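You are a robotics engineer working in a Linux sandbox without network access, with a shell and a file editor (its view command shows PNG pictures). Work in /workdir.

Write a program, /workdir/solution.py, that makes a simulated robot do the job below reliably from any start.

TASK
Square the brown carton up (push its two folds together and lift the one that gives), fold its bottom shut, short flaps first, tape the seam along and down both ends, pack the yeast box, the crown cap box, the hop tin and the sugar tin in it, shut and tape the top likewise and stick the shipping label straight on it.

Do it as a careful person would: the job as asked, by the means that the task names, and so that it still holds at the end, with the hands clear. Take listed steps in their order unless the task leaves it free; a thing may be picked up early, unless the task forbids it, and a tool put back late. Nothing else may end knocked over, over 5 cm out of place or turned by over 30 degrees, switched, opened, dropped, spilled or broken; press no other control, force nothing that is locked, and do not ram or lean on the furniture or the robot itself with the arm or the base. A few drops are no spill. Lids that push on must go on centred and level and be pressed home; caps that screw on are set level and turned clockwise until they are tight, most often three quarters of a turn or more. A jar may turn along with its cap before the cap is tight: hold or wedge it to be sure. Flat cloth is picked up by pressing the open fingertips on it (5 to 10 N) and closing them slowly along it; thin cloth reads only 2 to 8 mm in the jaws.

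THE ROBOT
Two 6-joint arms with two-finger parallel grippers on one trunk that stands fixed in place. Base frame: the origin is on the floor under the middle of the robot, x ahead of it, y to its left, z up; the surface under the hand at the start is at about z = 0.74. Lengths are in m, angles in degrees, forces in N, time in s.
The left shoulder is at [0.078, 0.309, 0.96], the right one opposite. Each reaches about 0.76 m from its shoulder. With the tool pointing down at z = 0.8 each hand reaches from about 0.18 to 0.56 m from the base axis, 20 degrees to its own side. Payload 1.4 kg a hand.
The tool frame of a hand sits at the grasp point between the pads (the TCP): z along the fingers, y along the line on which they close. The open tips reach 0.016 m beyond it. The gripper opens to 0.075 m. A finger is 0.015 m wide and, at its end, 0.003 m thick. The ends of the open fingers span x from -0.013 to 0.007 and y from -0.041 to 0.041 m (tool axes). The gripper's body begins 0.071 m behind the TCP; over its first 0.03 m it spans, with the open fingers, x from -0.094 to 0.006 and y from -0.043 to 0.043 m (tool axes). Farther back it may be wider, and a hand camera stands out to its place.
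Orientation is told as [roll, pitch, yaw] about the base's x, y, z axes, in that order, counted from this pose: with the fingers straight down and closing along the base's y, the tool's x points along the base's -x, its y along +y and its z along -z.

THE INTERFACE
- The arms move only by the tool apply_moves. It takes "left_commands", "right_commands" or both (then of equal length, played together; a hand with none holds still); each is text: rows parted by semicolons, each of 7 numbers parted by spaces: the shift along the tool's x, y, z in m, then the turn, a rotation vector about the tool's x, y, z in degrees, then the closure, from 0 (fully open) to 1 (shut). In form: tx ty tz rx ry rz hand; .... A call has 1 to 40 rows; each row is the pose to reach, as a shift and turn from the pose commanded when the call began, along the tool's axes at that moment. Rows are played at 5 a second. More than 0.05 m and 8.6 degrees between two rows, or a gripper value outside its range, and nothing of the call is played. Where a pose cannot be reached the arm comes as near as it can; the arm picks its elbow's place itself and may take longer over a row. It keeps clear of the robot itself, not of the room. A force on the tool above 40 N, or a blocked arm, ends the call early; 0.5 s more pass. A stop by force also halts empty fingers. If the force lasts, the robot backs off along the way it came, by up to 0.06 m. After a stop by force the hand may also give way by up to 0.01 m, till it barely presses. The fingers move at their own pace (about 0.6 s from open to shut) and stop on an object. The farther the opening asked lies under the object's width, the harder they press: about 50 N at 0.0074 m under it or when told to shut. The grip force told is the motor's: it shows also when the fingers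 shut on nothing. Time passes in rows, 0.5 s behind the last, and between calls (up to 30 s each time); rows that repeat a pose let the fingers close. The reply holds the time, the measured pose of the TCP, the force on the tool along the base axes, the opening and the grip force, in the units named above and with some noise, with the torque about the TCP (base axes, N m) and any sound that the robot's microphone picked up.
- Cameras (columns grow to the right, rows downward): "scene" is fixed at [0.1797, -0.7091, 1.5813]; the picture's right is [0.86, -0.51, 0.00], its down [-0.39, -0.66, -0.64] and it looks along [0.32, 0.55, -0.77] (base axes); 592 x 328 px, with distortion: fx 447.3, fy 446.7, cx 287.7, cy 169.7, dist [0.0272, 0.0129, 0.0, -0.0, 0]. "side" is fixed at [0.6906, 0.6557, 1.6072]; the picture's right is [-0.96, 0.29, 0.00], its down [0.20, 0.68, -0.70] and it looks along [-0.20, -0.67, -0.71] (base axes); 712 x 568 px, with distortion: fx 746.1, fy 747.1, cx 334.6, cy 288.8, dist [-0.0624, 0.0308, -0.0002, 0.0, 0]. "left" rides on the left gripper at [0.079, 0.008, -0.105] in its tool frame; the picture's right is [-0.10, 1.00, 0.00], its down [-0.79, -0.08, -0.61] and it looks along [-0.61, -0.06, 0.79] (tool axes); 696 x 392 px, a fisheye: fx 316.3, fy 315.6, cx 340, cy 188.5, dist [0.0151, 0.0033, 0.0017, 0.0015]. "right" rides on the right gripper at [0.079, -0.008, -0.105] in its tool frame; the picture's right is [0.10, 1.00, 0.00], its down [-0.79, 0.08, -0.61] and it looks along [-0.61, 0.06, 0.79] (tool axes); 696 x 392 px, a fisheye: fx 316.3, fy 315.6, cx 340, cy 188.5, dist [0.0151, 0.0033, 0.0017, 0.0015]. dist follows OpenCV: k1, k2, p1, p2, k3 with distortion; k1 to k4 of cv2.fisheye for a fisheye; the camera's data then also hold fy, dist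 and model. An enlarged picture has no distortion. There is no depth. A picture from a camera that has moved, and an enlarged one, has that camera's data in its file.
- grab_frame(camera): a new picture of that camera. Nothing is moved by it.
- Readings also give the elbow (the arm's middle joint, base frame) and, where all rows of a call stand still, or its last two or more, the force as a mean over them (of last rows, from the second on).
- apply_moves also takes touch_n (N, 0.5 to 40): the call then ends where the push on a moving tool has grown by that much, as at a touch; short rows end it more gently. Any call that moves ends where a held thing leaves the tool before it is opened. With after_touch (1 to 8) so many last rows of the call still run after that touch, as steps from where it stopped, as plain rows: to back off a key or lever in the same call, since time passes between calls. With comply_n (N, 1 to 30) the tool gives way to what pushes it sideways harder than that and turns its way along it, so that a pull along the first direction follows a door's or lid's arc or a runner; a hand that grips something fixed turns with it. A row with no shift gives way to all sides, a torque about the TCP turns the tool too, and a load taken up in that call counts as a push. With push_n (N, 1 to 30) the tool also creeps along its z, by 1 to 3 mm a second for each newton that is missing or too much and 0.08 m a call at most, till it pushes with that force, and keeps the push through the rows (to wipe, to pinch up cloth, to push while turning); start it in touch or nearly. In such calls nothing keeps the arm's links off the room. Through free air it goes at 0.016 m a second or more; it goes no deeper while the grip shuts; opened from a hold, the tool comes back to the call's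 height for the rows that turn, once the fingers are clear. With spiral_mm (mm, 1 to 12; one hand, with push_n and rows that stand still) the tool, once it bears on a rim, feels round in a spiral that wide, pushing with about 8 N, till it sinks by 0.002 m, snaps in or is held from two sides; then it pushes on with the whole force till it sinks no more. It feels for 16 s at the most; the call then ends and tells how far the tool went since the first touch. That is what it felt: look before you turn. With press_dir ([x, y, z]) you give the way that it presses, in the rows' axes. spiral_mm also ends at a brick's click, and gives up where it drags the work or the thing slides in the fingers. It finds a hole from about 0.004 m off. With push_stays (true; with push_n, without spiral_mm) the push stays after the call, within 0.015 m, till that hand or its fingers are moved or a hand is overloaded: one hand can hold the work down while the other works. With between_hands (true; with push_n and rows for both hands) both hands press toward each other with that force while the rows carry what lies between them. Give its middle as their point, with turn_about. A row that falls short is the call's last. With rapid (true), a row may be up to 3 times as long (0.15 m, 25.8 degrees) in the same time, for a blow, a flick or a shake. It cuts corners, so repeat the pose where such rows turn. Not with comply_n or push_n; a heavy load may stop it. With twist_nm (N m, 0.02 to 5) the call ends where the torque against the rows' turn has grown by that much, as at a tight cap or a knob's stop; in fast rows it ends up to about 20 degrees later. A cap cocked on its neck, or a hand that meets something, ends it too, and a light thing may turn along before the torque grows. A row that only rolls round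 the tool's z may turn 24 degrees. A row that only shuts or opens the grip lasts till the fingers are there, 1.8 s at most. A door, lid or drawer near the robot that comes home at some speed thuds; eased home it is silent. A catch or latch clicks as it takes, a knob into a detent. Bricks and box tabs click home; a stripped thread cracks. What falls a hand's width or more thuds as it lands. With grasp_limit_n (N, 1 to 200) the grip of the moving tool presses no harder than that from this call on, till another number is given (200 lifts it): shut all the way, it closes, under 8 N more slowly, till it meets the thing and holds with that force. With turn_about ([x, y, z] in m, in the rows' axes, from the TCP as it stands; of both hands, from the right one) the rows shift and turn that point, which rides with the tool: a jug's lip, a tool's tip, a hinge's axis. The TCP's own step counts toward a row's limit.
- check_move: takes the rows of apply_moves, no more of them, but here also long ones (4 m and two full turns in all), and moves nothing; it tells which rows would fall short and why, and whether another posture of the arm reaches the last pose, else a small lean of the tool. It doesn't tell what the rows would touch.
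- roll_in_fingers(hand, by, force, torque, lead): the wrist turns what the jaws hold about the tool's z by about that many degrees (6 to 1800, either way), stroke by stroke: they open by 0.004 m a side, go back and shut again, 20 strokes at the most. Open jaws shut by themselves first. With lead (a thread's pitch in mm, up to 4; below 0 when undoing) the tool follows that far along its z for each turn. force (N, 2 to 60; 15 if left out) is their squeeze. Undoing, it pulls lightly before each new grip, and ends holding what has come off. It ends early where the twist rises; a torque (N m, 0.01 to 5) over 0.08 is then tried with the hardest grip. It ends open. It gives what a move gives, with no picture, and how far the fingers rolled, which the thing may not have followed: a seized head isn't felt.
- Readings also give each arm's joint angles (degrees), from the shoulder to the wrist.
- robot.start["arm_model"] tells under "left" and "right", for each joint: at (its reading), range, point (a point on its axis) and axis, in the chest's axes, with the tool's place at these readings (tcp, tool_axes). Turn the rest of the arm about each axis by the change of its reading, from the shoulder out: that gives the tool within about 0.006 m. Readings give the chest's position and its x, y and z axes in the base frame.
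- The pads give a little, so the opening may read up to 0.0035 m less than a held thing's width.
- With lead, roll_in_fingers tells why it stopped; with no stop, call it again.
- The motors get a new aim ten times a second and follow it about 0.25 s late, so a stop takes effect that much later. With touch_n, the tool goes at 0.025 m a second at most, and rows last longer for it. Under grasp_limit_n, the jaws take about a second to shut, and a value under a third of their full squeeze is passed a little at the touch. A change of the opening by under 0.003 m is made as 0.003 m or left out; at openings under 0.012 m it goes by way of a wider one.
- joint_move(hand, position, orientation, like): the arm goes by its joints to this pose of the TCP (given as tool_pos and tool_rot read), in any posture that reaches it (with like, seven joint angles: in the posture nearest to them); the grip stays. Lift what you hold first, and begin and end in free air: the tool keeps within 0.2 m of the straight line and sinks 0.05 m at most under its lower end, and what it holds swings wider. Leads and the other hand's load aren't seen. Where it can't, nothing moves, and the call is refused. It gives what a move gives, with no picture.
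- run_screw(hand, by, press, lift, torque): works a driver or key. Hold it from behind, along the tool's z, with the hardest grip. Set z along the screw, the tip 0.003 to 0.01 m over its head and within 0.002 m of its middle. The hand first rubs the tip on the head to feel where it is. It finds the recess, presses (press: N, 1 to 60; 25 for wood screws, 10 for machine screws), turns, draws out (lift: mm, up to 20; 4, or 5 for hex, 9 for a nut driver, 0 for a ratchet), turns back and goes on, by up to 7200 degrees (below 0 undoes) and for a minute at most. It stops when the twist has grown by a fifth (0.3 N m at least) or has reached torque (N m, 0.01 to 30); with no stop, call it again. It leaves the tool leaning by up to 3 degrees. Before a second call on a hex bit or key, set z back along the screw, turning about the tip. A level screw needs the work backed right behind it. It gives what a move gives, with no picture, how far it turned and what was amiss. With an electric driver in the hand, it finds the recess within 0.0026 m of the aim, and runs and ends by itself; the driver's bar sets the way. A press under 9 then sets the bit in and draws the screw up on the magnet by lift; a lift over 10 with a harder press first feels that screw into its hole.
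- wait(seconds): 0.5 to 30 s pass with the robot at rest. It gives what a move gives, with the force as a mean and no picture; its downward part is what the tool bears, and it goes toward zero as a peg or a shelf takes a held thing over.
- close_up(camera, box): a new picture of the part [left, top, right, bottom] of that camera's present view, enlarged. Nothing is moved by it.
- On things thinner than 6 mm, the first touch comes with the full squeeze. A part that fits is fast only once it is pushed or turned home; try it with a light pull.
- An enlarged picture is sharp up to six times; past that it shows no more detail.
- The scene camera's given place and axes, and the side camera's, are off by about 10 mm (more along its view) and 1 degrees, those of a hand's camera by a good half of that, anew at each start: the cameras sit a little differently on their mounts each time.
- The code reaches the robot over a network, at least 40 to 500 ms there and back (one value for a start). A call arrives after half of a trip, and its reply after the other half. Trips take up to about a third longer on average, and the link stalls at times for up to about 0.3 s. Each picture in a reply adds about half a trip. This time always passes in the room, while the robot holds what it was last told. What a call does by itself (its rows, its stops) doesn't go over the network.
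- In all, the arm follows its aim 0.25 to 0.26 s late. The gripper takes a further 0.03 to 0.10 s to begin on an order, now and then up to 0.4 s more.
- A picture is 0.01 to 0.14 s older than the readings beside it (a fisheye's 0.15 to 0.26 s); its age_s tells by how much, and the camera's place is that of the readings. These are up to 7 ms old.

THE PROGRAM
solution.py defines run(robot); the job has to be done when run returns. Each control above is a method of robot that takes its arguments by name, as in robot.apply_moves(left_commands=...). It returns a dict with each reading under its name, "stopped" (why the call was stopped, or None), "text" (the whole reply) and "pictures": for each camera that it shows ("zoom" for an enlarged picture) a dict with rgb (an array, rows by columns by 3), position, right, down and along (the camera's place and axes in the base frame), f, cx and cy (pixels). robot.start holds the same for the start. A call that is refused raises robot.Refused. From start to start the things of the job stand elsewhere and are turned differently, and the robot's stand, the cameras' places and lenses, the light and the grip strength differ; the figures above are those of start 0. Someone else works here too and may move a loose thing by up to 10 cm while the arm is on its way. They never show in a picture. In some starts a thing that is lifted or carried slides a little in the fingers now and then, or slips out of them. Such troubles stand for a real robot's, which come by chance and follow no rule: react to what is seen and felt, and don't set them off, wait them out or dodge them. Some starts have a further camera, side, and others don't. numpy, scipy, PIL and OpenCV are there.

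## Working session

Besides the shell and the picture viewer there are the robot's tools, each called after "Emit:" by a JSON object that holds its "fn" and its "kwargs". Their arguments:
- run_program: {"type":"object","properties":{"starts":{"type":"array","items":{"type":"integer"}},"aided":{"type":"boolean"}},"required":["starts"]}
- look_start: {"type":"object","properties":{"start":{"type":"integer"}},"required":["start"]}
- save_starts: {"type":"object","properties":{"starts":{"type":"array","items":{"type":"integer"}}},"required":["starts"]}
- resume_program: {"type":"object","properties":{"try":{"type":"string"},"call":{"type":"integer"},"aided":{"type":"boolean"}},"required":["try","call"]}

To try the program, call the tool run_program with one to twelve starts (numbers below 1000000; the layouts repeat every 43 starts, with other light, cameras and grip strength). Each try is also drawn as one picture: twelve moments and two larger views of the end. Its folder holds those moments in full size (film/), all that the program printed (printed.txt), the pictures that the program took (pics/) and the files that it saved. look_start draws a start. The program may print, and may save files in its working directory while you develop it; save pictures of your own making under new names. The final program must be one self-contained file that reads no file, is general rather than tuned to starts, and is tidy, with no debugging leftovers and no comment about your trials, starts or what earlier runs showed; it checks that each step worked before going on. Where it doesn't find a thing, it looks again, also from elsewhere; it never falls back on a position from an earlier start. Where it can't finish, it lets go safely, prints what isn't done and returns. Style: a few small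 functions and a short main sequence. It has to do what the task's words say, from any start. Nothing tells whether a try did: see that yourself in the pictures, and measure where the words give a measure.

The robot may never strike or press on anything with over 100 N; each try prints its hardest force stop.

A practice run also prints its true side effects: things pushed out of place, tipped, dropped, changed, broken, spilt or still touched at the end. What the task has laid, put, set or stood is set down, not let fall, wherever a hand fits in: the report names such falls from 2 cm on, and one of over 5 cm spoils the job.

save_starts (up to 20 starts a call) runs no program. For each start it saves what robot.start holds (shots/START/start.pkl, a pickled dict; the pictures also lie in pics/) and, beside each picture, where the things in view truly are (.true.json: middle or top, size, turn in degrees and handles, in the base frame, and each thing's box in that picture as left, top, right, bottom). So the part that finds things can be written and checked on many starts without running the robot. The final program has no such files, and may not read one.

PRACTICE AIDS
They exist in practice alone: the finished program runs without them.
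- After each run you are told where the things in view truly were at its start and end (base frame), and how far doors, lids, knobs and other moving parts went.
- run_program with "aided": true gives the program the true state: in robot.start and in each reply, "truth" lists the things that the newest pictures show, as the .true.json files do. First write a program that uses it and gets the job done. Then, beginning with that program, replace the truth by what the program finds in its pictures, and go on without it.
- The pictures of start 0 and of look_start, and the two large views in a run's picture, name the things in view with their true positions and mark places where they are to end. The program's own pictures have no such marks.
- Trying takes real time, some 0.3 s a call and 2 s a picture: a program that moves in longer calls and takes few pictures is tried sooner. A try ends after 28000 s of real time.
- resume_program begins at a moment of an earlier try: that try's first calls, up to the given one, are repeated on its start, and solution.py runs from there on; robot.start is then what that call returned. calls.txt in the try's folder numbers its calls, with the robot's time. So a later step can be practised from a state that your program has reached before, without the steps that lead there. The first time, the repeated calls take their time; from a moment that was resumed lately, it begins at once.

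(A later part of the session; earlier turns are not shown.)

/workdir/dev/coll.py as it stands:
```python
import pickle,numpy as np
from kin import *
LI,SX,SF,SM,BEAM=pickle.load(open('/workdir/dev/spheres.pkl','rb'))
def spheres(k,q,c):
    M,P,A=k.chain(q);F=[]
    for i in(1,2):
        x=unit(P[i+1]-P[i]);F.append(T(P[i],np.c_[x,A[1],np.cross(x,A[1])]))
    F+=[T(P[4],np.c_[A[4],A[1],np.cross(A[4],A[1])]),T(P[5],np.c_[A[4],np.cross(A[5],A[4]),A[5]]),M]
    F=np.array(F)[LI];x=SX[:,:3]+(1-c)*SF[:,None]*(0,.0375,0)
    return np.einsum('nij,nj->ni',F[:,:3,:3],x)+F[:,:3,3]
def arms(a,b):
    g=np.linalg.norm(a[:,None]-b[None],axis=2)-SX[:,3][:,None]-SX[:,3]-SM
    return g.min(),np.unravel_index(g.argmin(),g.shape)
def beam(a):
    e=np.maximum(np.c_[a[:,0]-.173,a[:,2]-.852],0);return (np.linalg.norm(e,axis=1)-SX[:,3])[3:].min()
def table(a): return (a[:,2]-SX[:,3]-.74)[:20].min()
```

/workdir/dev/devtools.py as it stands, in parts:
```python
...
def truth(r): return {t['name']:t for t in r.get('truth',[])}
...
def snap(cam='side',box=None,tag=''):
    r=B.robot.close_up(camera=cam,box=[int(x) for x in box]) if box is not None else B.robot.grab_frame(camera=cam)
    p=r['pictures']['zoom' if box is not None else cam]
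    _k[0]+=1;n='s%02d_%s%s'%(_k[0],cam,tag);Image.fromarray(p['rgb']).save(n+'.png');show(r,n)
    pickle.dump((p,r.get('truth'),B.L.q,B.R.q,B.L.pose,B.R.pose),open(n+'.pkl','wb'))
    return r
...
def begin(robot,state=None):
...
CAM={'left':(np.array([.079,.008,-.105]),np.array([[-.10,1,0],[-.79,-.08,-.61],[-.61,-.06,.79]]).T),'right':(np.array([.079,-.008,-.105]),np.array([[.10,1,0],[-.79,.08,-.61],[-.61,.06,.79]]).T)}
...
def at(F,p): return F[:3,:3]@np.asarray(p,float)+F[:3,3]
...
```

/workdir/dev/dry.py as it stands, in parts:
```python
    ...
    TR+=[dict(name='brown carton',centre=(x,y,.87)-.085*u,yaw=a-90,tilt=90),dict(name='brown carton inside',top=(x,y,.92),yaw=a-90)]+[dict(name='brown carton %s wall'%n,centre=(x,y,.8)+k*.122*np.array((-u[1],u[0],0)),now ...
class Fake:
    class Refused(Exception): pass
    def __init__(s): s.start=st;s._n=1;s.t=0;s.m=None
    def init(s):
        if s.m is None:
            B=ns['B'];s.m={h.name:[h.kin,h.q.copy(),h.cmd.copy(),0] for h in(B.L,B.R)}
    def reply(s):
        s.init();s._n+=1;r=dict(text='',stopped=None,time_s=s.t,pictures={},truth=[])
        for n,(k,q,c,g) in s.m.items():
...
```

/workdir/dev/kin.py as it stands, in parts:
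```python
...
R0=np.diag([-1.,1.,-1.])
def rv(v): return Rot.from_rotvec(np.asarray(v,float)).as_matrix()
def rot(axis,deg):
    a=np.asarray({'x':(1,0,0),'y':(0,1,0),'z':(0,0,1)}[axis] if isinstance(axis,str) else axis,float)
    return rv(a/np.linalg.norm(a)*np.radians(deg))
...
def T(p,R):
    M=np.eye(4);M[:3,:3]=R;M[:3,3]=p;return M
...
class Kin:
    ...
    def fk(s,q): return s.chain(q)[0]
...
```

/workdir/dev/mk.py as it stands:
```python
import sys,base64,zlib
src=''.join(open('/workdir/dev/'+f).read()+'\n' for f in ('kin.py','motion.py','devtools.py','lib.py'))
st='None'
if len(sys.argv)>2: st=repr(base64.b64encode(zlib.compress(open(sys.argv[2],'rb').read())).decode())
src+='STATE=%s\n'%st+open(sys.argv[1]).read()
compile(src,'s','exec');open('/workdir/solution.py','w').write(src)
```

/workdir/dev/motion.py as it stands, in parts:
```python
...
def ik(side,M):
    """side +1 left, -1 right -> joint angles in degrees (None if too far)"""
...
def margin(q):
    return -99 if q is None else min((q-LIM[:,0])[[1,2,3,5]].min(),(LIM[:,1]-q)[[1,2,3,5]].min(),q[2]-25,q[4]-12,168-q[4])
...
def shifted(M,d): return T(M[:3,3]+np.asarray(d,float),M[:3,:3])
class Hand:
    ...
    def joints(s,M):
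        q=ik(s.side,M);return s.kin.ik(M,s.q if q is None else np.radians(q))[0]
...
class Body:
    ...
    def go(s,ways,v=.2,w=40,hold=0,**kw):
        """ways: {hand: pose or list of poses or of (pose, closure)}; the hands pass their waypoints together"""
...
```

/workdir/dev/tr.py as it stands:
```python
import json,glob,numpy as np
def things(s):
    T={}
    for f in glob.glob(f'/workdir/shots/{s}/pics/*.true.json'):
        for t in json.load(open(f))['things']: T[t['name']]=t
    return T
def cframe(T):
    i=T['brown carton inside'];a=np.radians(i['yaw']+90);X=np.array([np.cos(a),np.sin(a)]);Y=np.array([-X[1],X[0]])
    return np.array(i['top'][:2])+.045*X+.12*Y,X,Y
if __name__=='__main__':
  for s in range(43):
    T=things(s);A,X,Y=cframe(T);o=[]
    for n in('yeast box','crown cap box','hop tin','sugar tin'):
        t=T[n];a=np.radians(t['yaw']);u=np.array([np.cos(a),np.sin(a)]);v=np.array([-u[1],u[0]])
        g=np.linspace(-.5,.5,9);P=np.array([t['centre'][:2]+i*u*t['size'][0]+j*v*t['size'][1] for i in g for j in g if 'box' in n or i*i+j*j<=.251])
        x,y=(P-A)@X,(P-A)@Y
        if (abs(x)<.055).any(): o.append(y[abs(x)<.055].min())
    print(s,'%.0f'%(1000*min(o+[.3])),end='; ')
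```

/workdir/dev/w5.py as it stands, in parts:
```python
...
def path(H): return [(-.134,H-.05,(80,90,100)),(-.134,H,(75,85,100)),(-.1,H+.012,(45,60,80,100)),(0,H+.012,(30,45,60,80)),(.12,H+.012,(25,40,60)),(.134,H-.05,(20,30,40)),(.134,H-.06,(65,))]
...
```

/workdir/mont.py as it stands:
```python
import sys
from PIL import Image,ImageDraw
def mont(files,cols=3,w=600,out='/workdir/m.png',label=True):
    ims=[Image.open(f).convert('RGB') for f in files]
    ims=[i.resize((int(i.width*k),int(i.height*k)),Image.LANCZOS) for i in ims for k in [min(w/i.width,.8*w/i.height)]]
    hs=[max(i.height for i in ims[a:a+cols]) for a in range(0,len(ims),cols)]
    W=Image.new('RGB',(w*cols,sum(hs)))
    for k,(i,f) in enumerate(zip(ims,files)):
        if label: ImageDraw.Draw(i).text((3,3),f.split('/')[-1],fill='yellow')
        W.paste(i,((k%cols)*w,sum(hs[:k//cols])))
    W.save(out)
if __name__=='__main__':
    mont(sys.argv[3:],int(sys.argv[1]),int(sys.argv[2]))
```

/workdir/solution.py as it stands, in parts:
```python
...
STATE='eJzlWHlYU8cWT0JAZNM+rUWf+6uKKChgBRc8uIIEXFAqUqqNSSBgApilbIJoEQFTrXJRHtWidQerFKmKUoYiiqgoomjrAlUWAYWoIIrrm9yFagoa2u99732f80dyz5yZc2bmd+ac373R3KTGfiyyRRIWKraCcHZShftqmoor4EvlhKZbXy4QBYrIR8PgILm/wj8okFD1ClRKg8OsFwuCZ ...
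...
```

View /workdir/m.png

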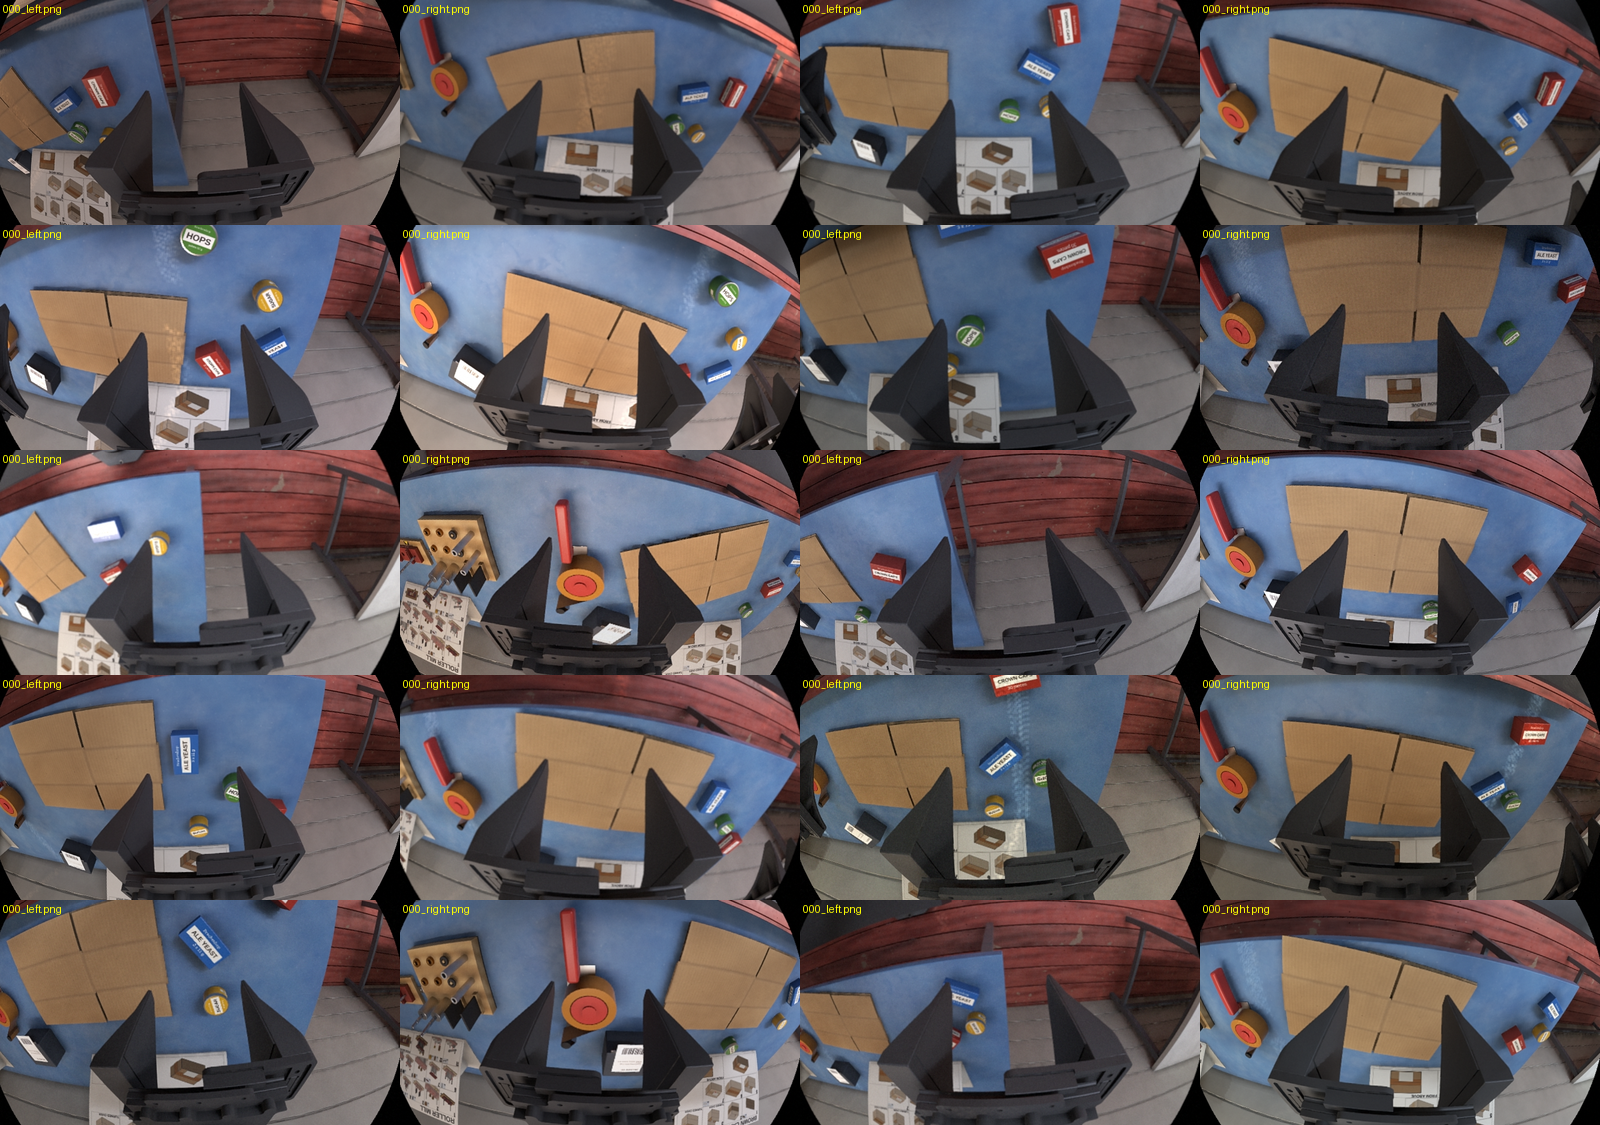

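```bash
cd /workdir/dev; cat > c1.py <<'E'
import json,pickle,numpy as np,os
from kin import *
from scipy.optimize import least_squares
np.set_printoptions(precision=1,suppress=True,linewidth=200)
def proj(p,X,w=(0,0,0),t=(0,0,0)):
    C=np.c_[p['right'],p['down'],p['along']]@rv(np.radians(w))
    x,y,z=((np.atleast_2d(X)-p['position']-np.array(t))@C).T;k=p.get('dist',[0]*5)
    if p.get('model')=='fisheye':
        r=np.hypot(x,y)+1e-12;t=np.arctan2(r,z);s=t*(1+k[0]*t**2+k[1]*t**4+k[2]*t**6+k[3]*t**8)/r
    else:
        r2=(x*x+y*y)/z**2;s=(1+k[0]*r2+k[1]*r2**2)/z
    return np.c_[p['cx']+p['f']*s*x,p['cy']+p.get('fy',p['f'])*s*y]
def pts(t):
    a,b,c=t['size'];R=rot('z',t['yaw'])
    if 'tin' in t['name']: P=[(a/2*np.cos(u),a/2*np.sin(u),z*c/2) for u in np.linspace(0,6.283,36) for z in(-1,1)]
    else: P=[(i*a/2,j*b/2,k*c/2) for i in(-1,1) for j in(-1,1) for k in(-1,1)]
    return np.array(P)@R.T+t['centre']
if __name__=='__main__':
 for cam in('left','right','scene','side'):
  o=[]
  for s in range(43):
    f=f'/workdir/shots/{s}/pics/000_{cam}'
    if not os.path.exists(f+'.json'): continue
    p=json.load(open(f+'.json'));th=[t for t in json.load(open(f+'.true.json'))['things'] if t['name'] in('yeast box','crown cap box','hop tin','sugar tin') and 'box' in t]
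    def bx(t,w): u=proj(p,pts(t),w);return np.r_[u.min(0),u.max(0)]
    th=[t for t in th if np.abs(np.diff((bx(t,(0,0,0))-t['box']).reshape(2,2),axis=0)).max()<4]
    if not th: continue
    e=np.array([(np.array(t['box'])-bx(t,(0,0,0))).reshape(2,2).mean(0) for t in th])
    o.append((s,*np.degrees(e.mean(0)/p['f']),len(th)))
  o=np.array(o);print(cam,len(o),'mean',o[:,1:3].mean(0),'sd',o[:,1:3].std(0));print(' '.join('%d:(%.1f,%.1f)'%tuple(r[:3]) for r in o))
E
python3 c1.py
```

```text
left 43 mean [ 0.1 -0.2] sd [1.6 1.7]
0:(0.4,-2.6) 1:(0.6,-1.2) 2:(-0.8,2.1) 3:(-0.5,-0.4) 4:(1.9,0.6) 5:(-2.7,-1.0) 6:(-0.9,1.3) 7:(1.6,-1.3) 8:(-0.7,1.2) 9:(0.9,-1.0) 10:(-0.9,0.5) 11:(1.4,0.3) 12:(-0.2,-1.6) 13:(1.0,0.3) 14:(2.0,-1.6) 15:(0.1,0.9) 16:(1.1,-1.4) 17:(-0.8,3.1) 18:(1.6,-1.8) 19:(-2.8,0.3) 20:(-1.3,2.9) 21:(1.4,-2.5) 22:(-1.3,-0.9) 23:(0.7,-0.5) 24:(-0.2,-2.8) 25:(-2.1,-2.8) 26:(-1.3,0.3) 27:(2.9,-1.9) 28:(-0.6,-0.5) 29:(2.0,1.6) 30:(-0.3,-1.0) 31:(-1.5,0.0) 32:(0.4,-4.1) 33:(1.4,-2.0) 34:(3.4,-0.4) 35:(0.2,0.2) 36:(0.1,-0.6) 37:(-1.5,1.7) 38:(1.9,1.2) 39:(-0.8,3.4) 40:(1.5,0.4) 41:(-4.4,2.2) 42:(-0.8,-0.6)
right 41 mean [0.1 0.5] sd [1.7 2.2]
0:(-0.2,1.8) 1:(-2.1,0.3) 2:(-0.6,4.8) 3:(-0.8,-5.7) 4:(0.4,0.2) 5:(-1.6,0.5) 6:(3.6,1.8) 7:(-1.6,-2.5) 8:(0.6,-2.9) 9:(-0.8,1.1) 10:(-1.8,0.4) 12:(1.4,1.9) 13:(4.4,-3.4) 14:(-4.0,-0.3) 15:(1.6,-1.3) 16:(1.4,1.4) 17:(2.2,2.7) 18:(1.9,1.1) 19:(-0.6,0.1) 20:(-2.0,0.4) 21:(2.4,1.9) 23:(1.9,-0.4) 24:(-0.3,2.1) 25:(0.2,1.4) 26:(-0.3,0.5) 27:(2.2,2.1) 28:(-2.1,-4.6) 29:(0.5,-2.6) 30:(-0.5,0.5) 31:(-1.7,3.0) 32:(-1.2,4.5) 33:(-1.2,2.5) 34:(0.9,-0.8) 35:(-0.7,1.2) 36:(-0.6,-1.1) 37:(1.8,1.2) 38:(0.6,1.3) 39:(1.0,4.6) 40:(1.6,-1.5) 41:(-2.6,0.4) 42:(0.6,1.1)
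scene 42 mean [ 0.1 -0.3] sd [0.7 0.7]
0:(0.2,-0.4) 1:(-0.7,0.4) 2:(0.1,0.1) 3:(1.1,-0.0) 4:(0.0,-0.5) 5:(-0.4,-0.6) 6:(0.8,0.4) 7:(0.0,-0.7) 8:(-0.6,0.9) 9:(-0.8,0.6) 10:(0.8,-0.1) 11:(-0.0,-0.6) 12:(0.8,-0.2) 13:(-0.2,-1.2) 14:(-0.4,-0.9) 15:(-0.2,-1.4) 16:(1.0,-1.4) 17:(-1.2,-0.7) 18:(0.8,0.4) 19:(0.8,-0.7) 20:(0.6,-0.2) 21:(-0.2,-0.5) 22:(1.8,0.7) 23:(-1.0,-0.3) 24:(1.9,-1.4) 26:(0.2,-0.7) 27:(-0.4,-1.2) 28:(0.2,1.0) 29:(-0.4,1.2) 30:(0.1,-0.8) 31:(0.3,-0.7) 32:(0.7,-0.2) 33:(0.6,0.8) 34:(0.2,0.1) 35:(0.4,-0.8) 36:(-0.6,-0.1) 37:(-0.4,0.2) 38:(-0.8,-0.7) 39:(-0.5,-0.5) 40:(0.7,-0.6) 41:(-0.7,-1.0) 42:(0.2,1.3)
side 42 mean [-0.1  0. ] sd [0.3 0.4]
0:(-0.0,-0.4) 1:(-0.1,-0.2) 2:(-0.5,-0.2) 3:(0.0,-0.2) 4:(-0.3,-0.5) 5:(-0.2,-0.3) 6:(-1.3,-0.3) 7:(-0.7,0.6) 8:(0.7,0.0) 9:(0.2,-0.1) 10:(-0.4,0.2) 11:(-0.4,-0.0) 12:(0.2,0.5) 13:(-0.1,0.2) 14:(-0.4,-0.0) 15:(0.2,-0.1) 16:(0.5,0.3) 17:(-0.1,0.9) 18:(0.0,-0.0) 19:(-0.1,-0.3) 20:(0.0,0.7) 21:(-0.3,-0.4) 22:(0.2,0.2) 23:(0.3,0.3) 24:(-0.1,-0.2) 25:(0.4,0.4) 26:(-0.1,0.2) 27:(0.2,-0.1) 28:(0.0,0.3) 29:(0.2,0.3) 31:(-0.0,-0.5) 32:(-0.1,0.5) 33:(0.1,-0.5) 34:(-0.3,-0.1) 35:(-0.5,-0.0) 36:(0.1,-0.6) 37:(-0.0,0.6) 38:(0.5,0.1) 39:(-0.4,0.0) 40:(0.2,0.3) 41:(0.2,-0.6) 42:(0.1,0.2)
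```

```bash
cd /workdir/dev; ls ../shots/*/pics/000_side.png | wc -l; cat > e40.py <<'E'
def run(robot):
    B=begin(robot,STATE);L,R=B.L,B.R;SHOW[:]=[];rng=np.random.default_rng(1)
    t=truth(robot.start)['brown carton'];F=T((*t['centre'][:2],.74),rot('z',t['yaw']+90));c=at(F,(0,-.085,0))
    away=lambda h:T((.2,h.side*.55,1.0),rot('z',h.side*50)@rot('y',-10)@R0)
    B.go({h:(away(h),1) for h in(L,R)});snap('scene')
    for h in(L,R):
        kin=h.kin;Q=[];cp,cR=CAM[h.name]
        while len(Q)<26:
            q=np.radians(rng.uniform((-40,-40,40,-80,35,-110),(80,70,150,80,145,110)));M=kin.fk(q);p=at(M,cp);d=(c-p)@M[:3,:3]@cR;n=np.linalg.norm(d)
            u,v=np.degrees(np.arctan2(d[0],d[2])),np.degrees(np.arcsin(d[1]/n))
            if .86<M[2,3]<1.15 and .22<M[0,3]<.5 and abs(u)<30 and -20<v<2 and .25<n<.5 and p[2]-.74>.6*n and M[2,2]<-.3 and M[1,3]*h.side>-.15 and margin(ik(h.side,M))>4: Q.append(q)
        q=h.q;O=[]
        while Q: q=Q.pop(int(np.argmin([np.abs(x-q).sum() for x in Q])));O.append(q)
        for i,q in enumerate(O):
            a=h.joints(h.cmd);B.go({h:[kin.fk(a+t*(q-a)) for t in np.linspace(0,1,5)[1:]]},hold=1);snap(h.name)
            if i%9==4:
                for k in(1,-1): B.go({h:[kin.fk(q+k*np.radians((3,-3,3,5,5,8))),kin.fk(q)]},hold=1);snap(h.name,tag='h')
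        B.go({h:[shifted(h.cmd,(0,0,.02)),(away(h),0)]},hold=2);snap(h.name,tag='o')
E
python3 mk.py e40.py; for s in 3 13 32 41; do python3 dry.py $s; done
```

```text
43
Traceback (most recent call last):
  File "/workdir/dev/dry.py", line 52, in <module>
    ns['DRY']=True;f=Fake();ns['run'](f);print('dry ok: %d calls, %.0f s'%(f._n-1,f.t))
                            ~~~~~~~~~^^^
  File "sol", line 369, in run
KeyError: 'brown carton'
Traceback (most recent call last):
  File "/workdir/dev/dry.py", line 52, in <module>
    ns['DRY']=True;f=Fake();ns['run'](f);print('dry ok: %d calls, %.0f s'%(f._n-1,f.t))
                            ~~~~~~~~~^^^
  File "sol", line 369, in run
KeyError: 'brown carton'
Traceback (most recent call last):
  File "/workdir/dev/dry.py", line 52, in <module>
    ns['DRY']=True;f=Fake();ns['run'](f);print('dry ok: %d calls, %.0f s'%(f._n-1,f.t))
                            ~~~~~~~~~^^^
  File "sol", line 369, in run
KeyError: 'brown carton'
Traceback (most recent call last):
  File "/workdir/dev/dry.py", line 52, in <module>
    ns['DRY']=True;f=Fake();ns['run'](f);print('dry ok: %d calls, %.0f s'%(f._n-1,f.t))
                            ~~~~~~~~~^^^
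  File "sol", line 369, in run
KeyError: 'brown carton'
```

```bash
cd /workdir/dev; sed -i "s/^class Fake:/st['truth']=TR\nclass Fake:/" dry.py; for s in 3 13 32 41; do python3 dry.py $s; done
```

```text
dry ok: 134 calls, 159 s
dry ok: 134 calls, 159 s
dry ok: 134 calls, 166 s
call 93 NEAR {'right beam': (-0.0, 4)}
dry ok: 134 calls, 164 s
```

Emit:
{"fn": "run_program", "kwargs": {"starts": [3,13,32,2], "aided": true}}

```text
start 3: the program ran to its end; ended at 170 s after 134 calls; force stops 0; side effects: none; picture: runs/060_start3/film.png
truly, at the start (base frame, m): brown carton middle [0.33, 0.075, 0.742], turned -90.0 degrees; yeast box middle [0.226, 0.296, 0.755], turned 98.0 degrees; brown carton inside top [0.285, 0.075, 0.828], turned -90.0 degrees; crown cap box middle [0.295, 0.454, 0.76], turned -67.0 degrees; hop tin middle [0.445, 0.276, 0.76], turned 141.0 degrees; sugar tin middle [0.546, 0.201, 0.759], turned -51.0 degrees; shipping label middle [0.515, -0.28, 0.815], turned -90.0 degrees; brown carton back bottom flap middle [0.236, -0.095, 0.752], turned to 0.0 degrees (shut 90.0, open 0.0); brown carton back wall middle [0.33, -0.095, 0.752], turned to 178.0 degrees (shut 90.0, open 0.0); brown carton right bottom flap middle [0.24, -0.13, 0.745], turned to -0.0 degrees (shut 90.0, open 0.0); brown carton front bottom flap middle [0.236, 0.075, 0.742], turned to 0.0 degrees (shut 90.0, open 0.0); brown carton right wall middle [0.33, -0.13, 0.745], turned to 2.0 degrees (shut 90.0, open 0.0); brown carton left bottom flap middle [0.24, 0.11, 0.749], turned to 0.0 degrees (shut 90.0, open 0.0); brown carton left wall middle [0.33, 0.11, 0.749], turned to 2.0 degrees (shut 90.0, open 0.0); brown carton back top flap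 middle [0.424, -0.095, 0.752], turned to 0.0 degrees (shut 90.0, open 0.0); brown carton right top flap middle [0.42, -0.13, 0.745], turned to -0.0 degrees (shut 90.0, open 0.0)
truly, at the end (base frame, m): brown carton middle [0.33, 0.075, 0.742], turned -90.0 degrees; yeast box middle [0.226, 0.296, 0.755], turned 98.0 degrees; crown cap box middle [0.295, 0.454, 0.76], turned -67.0 degrees; hop tin middle [0.445, 0.276, 0.76], turned 141.0 degrees; sugar tin middle [0.546, 0.201, 0.759], turned -51.0 degrees; shipping label middle [0.515, -0.28, 0.815], turned -90.0 degrees; spacer tube middle [0.28, -0.645, 0.805], turned -90.0 degrees; spacer tube middle [0.335, -0.645, 0.805], turned -90.0 degrees; roller washer middle [0.28, -0.7, 0.778], turned -90.0 degrees; cheek panel middle [0.395, -0.645, 0.805], turned -90.0 degrees; roller washer middle [0.335, -0.7, 0.778], turned -90.0 degrees; cheek panel middle [0.395, -0.695, 0.805], turned -90.0 degrees; bronze bush middle [0.28, -0.755, 0.767], turned -90.0 degrees; mill parts board middle [0.34, -0.73, 0.761], turned -90.0 degrees; bronze bush middle [0.335, -0.755, 0.767], turned -90.0 degrees; red tape gun middle [0.349, -0.398, 0.769], turned 5.0 degrees
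truly, parts that move: brown carton back bottom flap turns from 90 (shut) to 0 (open) degrees: 0 at the start, 0 to 0 on the way, 0 at the end; brown carton back wall turns from 90 (shut) to 0 (open) degrees: 178 at the start, 178 to 178 on the way, 178 at the end; brown carton right bottom flap turns from 90 (shut) to 0 (open) degrees: -0 at the start, -0 to -0 on the way, -0 at the end; brown carton front bottom flap turns from 90 (shut) to 0 (open) degrees: 0 at the start, 0 to 0 on the way, 0 at the end; brown carton right wall turns from 90 (shut) to 0 (open) degrees: 2 at the start, 2 to 2 on the way, 2 at the end; brown carton left bottom flap turns from 90 (shut) to 0 (open) degrees: 0 at the start, 0 to 0 on the way, 0 at the end; brown carton left wall turns from 90 (shut) to 0 (open) degrees: 2 at the start, 2 to 2 on the way, 2 at the end; brown carton back top flap turns from 90 (shut) to 0 (open) degrees: 0 at the start, 0 to 0 on the way, 0 at the end

start 13: the program ran to its end; ended at 217 s after 134 calls; force stops 0; side effects: none; picture: runs/060_start13/film.png
truly, at the start (base frame, m): brown carton middle [0.331, 0.02, 0.742], turned -84.0 degrees; yeast box middle [0.364, 0.245, 0.755], turned -73.0 degrees; brown carton inside top [0.287, 0.016, 0.828], turned -84.0 degrees; crown cap box middle [0.248, 0.277, 0.76], turned 23.0 degrees; hop tin middle [0.505, 0.185, 0.76], turned 43.0 degrees; sugar tin middle [0.537, 0.021, 0.759], turned 125.0 degrees; shipping label middle [0.548, -0.447, 0.815], turned -87.0 degrees; brown carton back wall middle [0.349, -0.148, 0.752], turned to 178.0 degrees (shut 90.0, open 0.0); brown carton back bottom flap middle [0.256, -0.158, 0.752], turned to 0.0 degrees (shut 90.0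, open 0.0); brown carton right wall middle [0.353, -0.184, 0.745], turned to 2.0 degrees (shut 90.0, open 0.0); brown carton right bottom flap middle [0.263, -0.193, 0.745], turned to -0.0 degrees (shut 90.0, open 0.0); brown carton back top flap middle [0.442, -0.139, 0.752], turned to 0.0 degrees (shut 90.0, open 0.0); brown carton left wall middle [0.327, 0.055, 0.749], turned to 2.0 degrees (shut 90.0, open 0.0); brown carton left top flap middle [0.417, 0.065, 0.749], turned to 0.0 degrees (shut 90.0, open 0.0); brown carton right top flap middle [0.442, -0.174, 0.745], turned to -0.0 degrees (shut 90.0, open 0.0); brown carton front bottom flap middle [0.238, 0.011, 0.742], turned to 0.0 degrees (shut 90.0, open 0.0)
truly, at the end (base frame, m): brown carton middle [0.331, 0.02, 0.742], turned -84.0 degrees; yeast box middle [0.364, 0.245, 0.755], turned -73.0 degrees; brown carton inside top [0.287, 0.016, 0.828], turned -84.0 degrees; crown cap box middle [0.248, 0.277, 0.76], turned 23.0 degrees; hop tin middle [0.505, 0.185, 0.76], turned 43.0 degrees; sugar tin middle [0.537, 0.021, 0.759], turned 125.0 degrees; shipping label middle [0.548, -0.447, 0.815], turned -87.0 degrees; red tape gun middle [0.349, -0.548, 0.769], turned 5.0 degrees; spacer tube middle [0.28, -0.795, 0.805], turned -90.0 degrees; spacer tube middle [0.335, -0.795, 0.805], turned -90.0 degrees; cheek panel middle [0.395, -0.795, 0.805], turned -90.0 degrees; roller washer middle [0.28, -0.85, 0.778], turned -90.0 degrees; roller washer middle [0.335, -0.85, 0.778], turned -90.0 degrees; cheek panel middle [0.395, -0.845, 0.805], turned -90.0 degrees; mill parts board middle [0.34, -0.88, 0.761], turned -90.0 degrees; bronze bush middle [0.335, -0.905, 0.767], turned -90.0 degrees
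truly, parts that move: brown carton back wall turns from 90 (shut) to 0 (open) degrees: 178 at the start, 178 to 178 on the way, 178 at the end; brown carton back bottom flap turns from 90 (shut) to 0 (open) degrees: 0 at the start, 0 to 0 on the way, 0 at the end; brown carton right wall turns from 90 (shut) to 0 (open) degrees: 2 at the start, 2 to 2 on the way, 2 at the end; brown carton right bottom flap turns from 90 (shut) to 0 (open) degrees: -0 at the start, -0 to -0 on the way, -0 at the end; brown carton back top flap turns from 90 (shut) to 0 (open) degrees: 0 at the start, 0 to 0 on the way, 0 at the end; brown carton left wall turns from 90 (shut) to 0 (open) degrees: 2 at the start, 2 to 2 on the way, 2 at the end; brown carton left top flap turns from 90 (shut) to 0 (open) degrees: 0 at the start, 0 to 0 on the way, 0 at the end; brown carton right top flap turns from 90 (shut) to 0 (open) degrees: -0 at the start, -0 to -0 on the way, -0 at the end

start 32: the program ran to its end; ended at 220 s after 134 calls; force stops 0; side effects: none; picture: runs/060_start32/film.png
truly, at the start (base frame, m): brown carton middle [0.332, 0.025, 0.742], turned -70.0 degrees; yeast box middle [0.443, 0.306, 0.755], turned -57.0 degrees; brown carton inside top [0.29, 0.009, 0.828], turned -70.0 degrees; crown cap box middle [0.305, 0.427, 0.76], turned -23.0 degrees; hop tin middle [0.565, 0.089, 0.76], turned 115.0 degrees; sugar tin middle [0.524, 0.178, 0.759], turned -61.0 degrees; shipping label middle [0.642, -0.249, 0.815], turned -117.0 degrees; brown carton front bottom flap middle [0.244, -0.008, 0.742], turned to 0.0 degrees (shut 90.0, open 0.0); brown carton left bottom flap middle [0.235, 0.026, 0.749], turned to 0.0 degrees (shut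 90.0, open 0.0); brown carton left wall middle [0.32, 0.058, 0.749], turned to 2.0 degrees (shut 90.0, open 0.0); brown carton back bottom flap middle [0.303, -0.167, 0.752], turned to 0.0 degrees (shut 90.0, open 0.0); brown carton left top flap middle [0.404, 0.089, 0.749], turned to 0.0 degrees (shut 90.0, open 0.0); brown carton back wall middle [0.391, -0.135, 0.752], turned to 178.0 degrees (shut 90.0, open 0.0); brown carton right bottom flap middle [0.319, -0.199, 0.745], turned to -0.0 degrees (shut 90.0, open 0.0); brown carton front top flap middle [0.42, 0.057, 0.742], turned to 0.0 degrees (shut 90.0, open 0.0); brown carton right wall middle [0.404, -0.168, 0.745], turned to 2.0 degrees (shut 90.0, open 0.0)
truly, at the end (base frame, m): yeast box middle [0.443, 0.306, 0.755], turned -57.0 degrees; brown carton inside top [0.29, 0.009, 0.828], turned -70.0 degrees; crown cap box middle [0.305, 0.427, 0.76], turned -23.0 degrees; hop tin middle [0.565, 0.089, 0.76], turned 115.0 degrees; sugar tin middle [0.524, 0.178, 0.759], turned -61.0 degrees; shipping label middle [0.642, -0.249, 0.815], turned -117.0 degrees; spacer tube middle [0.33, -0.695, 0.805], turned -90.0 degrees; spacer tube middle [0.385, -0.695, 0.805], turned -90.0 degrees; red tape gun middle [0.399, -0.448, 0.769], turned 5.0 degrees; roller washer middle [0.33, -0.75, 0.778], turned -90.0 degrees; cheek panel middle [0.445, -0.695, 0.805], turned -90.0 degrees; roller washer middle [0.385, -0.75, 0.778], turned -90.0 degrees; cheek panel middle [0.445, -0.745, 0.805], turned -90.0 degrees; bronze bush middle [0.33, -0.805, 0.767], turned -90.0 degrees; mill parts board middle [0.39, -0.78, 0.761], turned -90.0 degrees; bronze bush middle [0.385, -0.805, 0.767], turned -90.0 degrees
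truly, parts that move: brown carton front bottom flap turns from 90 (shut) to 0 (open) degrees: 0 at the start, 0 to 0 on the way, 0 at the end; brown carton left bottom flap turns from 90 (shut) to 0 (open) degrees: 0 at the start, 0 to 0 on the way, 0 at the end; brown carton left wall turns from 90 (shut) to 0 (open) degrees: 2 at the start, 2 to 2 on the way, 2 at the end; brown carton back bottom flap turns from 90 (shut) to 0 (open) degrees: 0 at the start, 0 to 0 on the way, 0 at the end; brown carton left top flap turns from 90 (shut) to 0 (open) degrees: 0 at the start, 0 to 0 on the way, 0 at the end; brown carton back wall turns from 90 (shut) to 0 (open) degrees: 178 at the start, 178 to 178 on the way, 178 at the end; brown carton right bottom flap turns from 90 (shut) to 0 (open) degrees: -0 at the start, -0 to -0 on the way, -0 at the end; brown carton front top flap turns from 90 (shut) to 0 (open) degrees: 0 at the start, 0 to 0 on the way, 0 at the end

start 2: the program ran to its end; ended at 165 s after 134 calls; force stops 0; side effects: none; picture: runs/060_start2/film.png
truly, at the start (base frame, m): brown carton middle [0.496, 0.079, 0.742], turned -99.0 degrees; yeast box middle [0.494, 0.394, 0.755], turned 126.0 degrees; brown carton inside top [0.452, 0.086, 0.828], turned -99.0 degrees; crown cap box middle [0.531, 0.267, 0.76], turned 29.0 degrees; hop tin middle [0.261, 0.242, 0.76], turned 68.0 degrees; sugar tin middle [0.365, 0.364, 0.759], turned -146.0 degrees; shipping label middle [0.602, -0.32, 0.815], turned -124.0 degrees; brown carton back bottom flap middle [0.377, -0.075, 0.752], turned to 0.0 degrees (shut 90.0, open 0.0); brown carton right bottom flap middle [0.376, -0.11, 0.745], turned to -0.0 degrees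 (shut 90.0, open 0.0); brown carton left bottom flap middle [0.413, 0.127, 0.749], turned to 0.0 degrees (shut 90.0, open 0.0); brown carton front bottom flap middle [0.404, 0.093, 0.742], turned to 0.0 degrees (shut 90.0, open 0.0); brown carton back wall middle [0.47, -0.089, 0.752], turned to 178.0 degrees (shut 90.0, open 0.0); brown carton right wall middle [0.465, -0.124, 0.745], turned to 2.0 degrees (shut 90.0, open 0.0); brown carton left wall middle [0.502, 0.113, 0.749], turned to 2.0 degrees (shut 90.0, open 0.0); brown carton back top flap middle [0.563, -0.104, 0.752], turned to 0.0 degrees (shut 90.0, open 0.0); brown carton right top flap middle [0.553, -0.138, 0.745], turned to -0.0 degrees (shut 90.0, open 0.0)
truly, at the end (base frame, m): brown carton middle [0.496, 0.079, 0.742], turned -99.0 degrees; yeast box middle [0.494, 0.394, 0.755], turned 126.0 degrees; brown carton inside top [0.452, 0.086, 0.828], turned -99.0 degrees; crown cap box middle [0.531, 0.267, 0.76], turned 29.0 degrees; hop tin middle [0.261, 0.242, 0.76], turned 68.0 degrees; sugar tin middle [0.365, 0.364, 0.759], turned -146.0 degrees; shipping label middle [0.602, -0.32, 0.815], turned -124.0 degrees; spacer tube middle [0.33, -0.695, 0.805], turned -90.0 degrees; spacer tube middle [0.385, -0.695, 0.805], turned -90.0 degrees; roller washer middle [0.33, -0.75, 0.778], turned -90.0 degrees; red tape gun middle [0.399, -0.448, 0.769], turned 5.0 degrees; cheek panel middle [0.445, -0.695, 0.805], turned -90.0 degrees; bronze bush middle [0.33, -0.805, 0.767], turned -90.0 degrees; cheek panel middle [0.445, -0.745, 0.805], turned -90.0 degrees; mill parts board middle [0.39, -0.78, 0.761], turned -90.0 degrees; bronze bush middle [0.385, -0.805, 0.767], turned -90.0 degrees
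truly, parts that move: brown carton back bottom flap turns from 90 (shut) to 0 (open) degrees: 0 at the start, 0 to 0 on the way, 0 at the end; brown carton right bottom flap turns from 90 (shut) to 0 (open) degrees: -0 at the start, -0 to -0 on the way, -0 at the end; brown carton left bottom flap turns from 90 (shut) to 0 (open) degrees: 0 at the start, 0 to 0 on the way, 0 at the end; brown carton front bottom flap turns from 90 (shut) to 0 (open) degrees: 0 at the start, 0 to 0 on the way, 0 at the end; brown carton back wall turns from 90 (shut) to 0 (open) degrees: 178 at the start, 178 to 178 on the way, 178 at the end; brown carton right wall turns from 90 (shut) to 0 (open) degrees: 2 at the start, 2 to 2 on the way, 2 at the end; brown carton left wall turns from 90 (shut) to 0 (open) degrees: 2 at the start, 2 to 2 on the way, 2 at the end; brown carton back top flap turns from 90 (shut) to 0 (open) degrees: 0 at the start, 0 to 0 on the way, 0 at the end
```

```bash
cd /workdir; ls runs | tail -5
```

```text
059_start12
060_start13
060_start2
060_start3
060_start32
```

```bash
cd /workdir; ls -la --time-style=full-iso runs/060_start*/log.txt runs/060_start*/s01_scene.png | cut -c30-; python3 mont.py 4 400 $(ls runs/060_start13/s*_left.png | head -12) $(ls runs/060_start13/s*_right.png | head -8)
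```

```text
91 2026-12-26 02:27:21.971513054 +0000 runs/060_start13/log.txt
79 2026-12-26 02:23:35.131504763 +0000 runs/060_start13/s01_scene.png
04 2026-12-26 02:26:48.051511814 +0000 runs/060_start2/log.txt
74 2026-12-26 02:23:38.175504874 +0000 runs/060_start2/s01_scene.png
51 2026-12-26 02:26:48.963511847 +0000 runs/060_start3/log.txt
32 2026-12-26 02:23:34.019504722 +0000 runs/060_start3/s01_scene.png
34 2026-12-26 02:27:31.027513385 +0000 runs/060_start32/log.txt
93 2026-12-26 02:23:36.707504820 +0000 runs/060_start32/s01_scene.png
```

View /workdir/m.png

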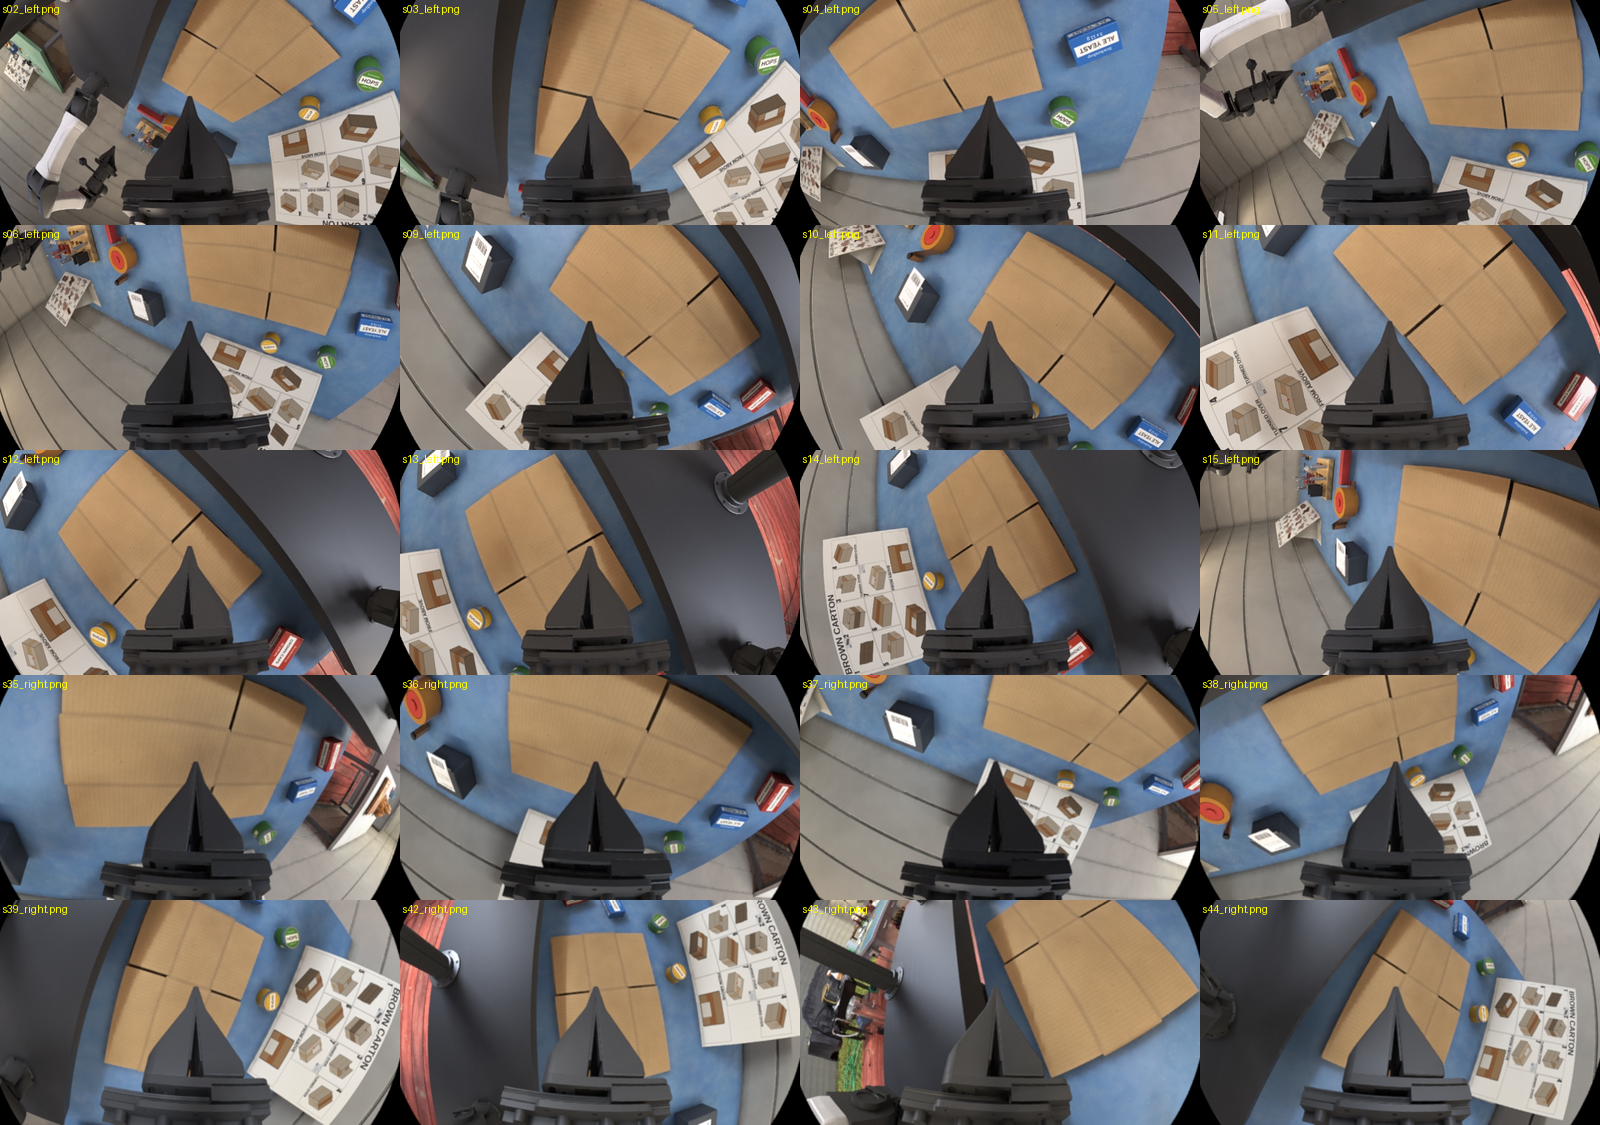

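```bash
cd /workdir/dev
python3 - <<'E'
import pickle,numpy as np,glob
np.set_printoptions(precision=4,suppress=True,linewidth=200)
from kin import *
# panel geometry from the truth of many flat starts
import tr
acc={}
for s in range(43):
    t=tr.things(s)
    if 'brown carton' not in t: continue
    c=t['brown carton'];F=np.linalg.inv(T((*c['centre'][:2],.74),rot('z',c['yaw']+90)))
    for n,x in t.items():
        if 'pivot' in x:
            for k in('centre','pivot'): acc.setdefault((n,k),[]).append(F[:3,:3]@x[k]+F[:3,3])
            acc.setdefault((n,'now'),[]).append([x['now']])
for n in sorted({k[0] for k in acc}): print(n,len(acc[n,'now']),*[np.mean(acc[n,k],0) for k in('centre','pivot','now')])
p=pickle.load(open('../runs/060_start13/s04_left.pkl','rb'));print({k:v for k,v in p[0].items() if k!='rgb'})
st=pickle.load(open('../shots/13/start.pkl','rb'));print(st['arm_model']['left']);print(st.keys())
st=pickle.load(open('../shots/3/start.pkl','rb'));print(st['arm_model']['left'])
E
```

```text
brown carton back bottom flap 40 [-0.0937 -0.17    0.012 ] [-0.0506 -0.17    0.012 ] [0.]
brown carton back top flap 23 [ 0.0941 -0.17    0.012 ] [ 0.0509 -0.17    0.012 ] [0.]
brown carton back wall 39 [ 0.0002 -0.17    0.012 ] [ 0.0002 -0.2899  0.01  ] [178.]
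brown carton front bottom flap 38 [-0.0938 -0.0002  0.002 ] [-0.0507 -0.0001  0.002 ] [0.]
brown carton front top flap 28 [ 0.0939 -0.      0.002 ] [ 0.0508 -0.      0.002 ] [0.]
brown carton left bottom flap 36 [-0.09   0.035  0.009] [-0.0467  0.035   0.009 ] [0.]
brown carton left top flap 27 [0.0901 0.035  0.009 ] [0.0469 0.0351 0.009 ] [0.]
brown carton left wall 37 [0.0001 0.035  0.009 ] [ 0.   -0.05  0.01] [2.]
brown carton right bottom flap 37 [-0.0898 -0.2051  0.005 ] [-0.0466 -0.2051  0.005 ] [0.]
brown carton right top flap 6 [ 0.0904 -0.205   0.005 ] [ 0.0472 -0.205   0.005 ] [0.]
brown carton right wall 33 [ 0.0003 -0.2052  0.005 ] [ 0.0002 -0.1201  0.003 ] [2.]
{'position': array([0.2598, 0.1231, 1.0138]), 'right': array([ 0.1658,  0.9809, -0.1023]), 'down': array([ 0.7525, -0.0588,  0.6559]), 'along': array([ 0.6373, -0.1858, -0.7479]), 'f': 316.3, 'cx': 340.0, 'cy': 188.5, 'fy': 315.6, 'dist': array([0.0151, 0.0033, 0.0017, 0.0015]), 'model': 'fisheye', 'age_s': 0.2}
{'at': [19.78, 18.54, 0.0, 87.55, 73.65, 90.47, 19.73], 'range': [[-148.0, 173.0], [-88.0, 118.0], [0.0, 0.0], [2.0, 175.0], [-88.0, 88.0], [2.0, 178.0], [-118.0, 118.0]], 'point': [[0.06, 0.3, -0.0409], [0.0788, 0.2932, 0.0], [0.0788, 0.2932, 0.0], [0.1578, 0.2648, 0.2503], [0.395, 0.1795, 0.24], [0.4325, 0.1661, 0.1662], [0.3956, 0.1796, 0.1307]], 'axis': [[0.0, 0.0, -1.0], [0.3384, 0.941, 0.0], [0.0, 0.0, 0.0], [0.3384, 0.941, 0.0], [0.3384, 0.941, 0.0], [0.941, -0.3384, 0.0046], [-0.0071, -0.0062, 1.0]], 'slides': [False, False, False, False, False, False, False], 'tcp': [0.3525, 0.1805, -0.0006], 'tool_axes': [[-1.0, 0.0008, -0.0071], [0.0007, 1.0, 0.0062], [0.0071, 0.0062, -1.0]]}
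dict_keys(['stopped', 'text', 'time_s', 'left_tool_pos', 'left_tool_rot', 'left_contact_force', 'left_ft_torque', 'left_finger_gap', 'left_grip_force', 'left_joint angles', 'left_elbow', 'right_tool_pos', 'right_tool_rot', 'right_contact_force', 'right_ft_torque', 'right_finger_gap', 'right_grip_force', 'right_joint angles', 'right_elbow', 'chest position', 'chest axes', 'pictures', 'arm_model'])
{'at': [-7.29, 2.8, 0.0, 106.62, 70.44, 90.27, -7.73], 'range': [[-148.0, 173.0], [-88.0, 118.0], [0.0, 0.0], [2.0, 175.0], [-88.0, 88.0], [2.0, 178.0], [-118.0, 118.0]], 'point': [[0.06, 0.3, -0.0409], [0.0798, 0.3025, 0.0], [0.0798, 0.3025, 0.0], [0.0926, 0.3041, 0.2637], [0.3416, 0.336, 0.2388], [0.3809, 0.3411, 0.1649], [0.3418, 0.3362, 0.1295]], 'axis': [[0.0, 0.0, -1.0], [-0.1269, 0.9919, 0.0], [0.0, 0.0, 0.0], [-0.1269, 0.9919, 0.0], [-0.1269, 0.9919, 0.0], [0.9919, 0.1269, 0.0024], [-0.0018, -0.005, 1.0]], 'slides': [False, False, False, False, False, False, False], 'tcp': [0.2981, 0.3372, -0.0016], 'tool_axes': [[-1.0, 0.0077, -0.0018], [0.0077, 1.0, 0.0051], [0.0018, 0.005, -1.0]]}
```

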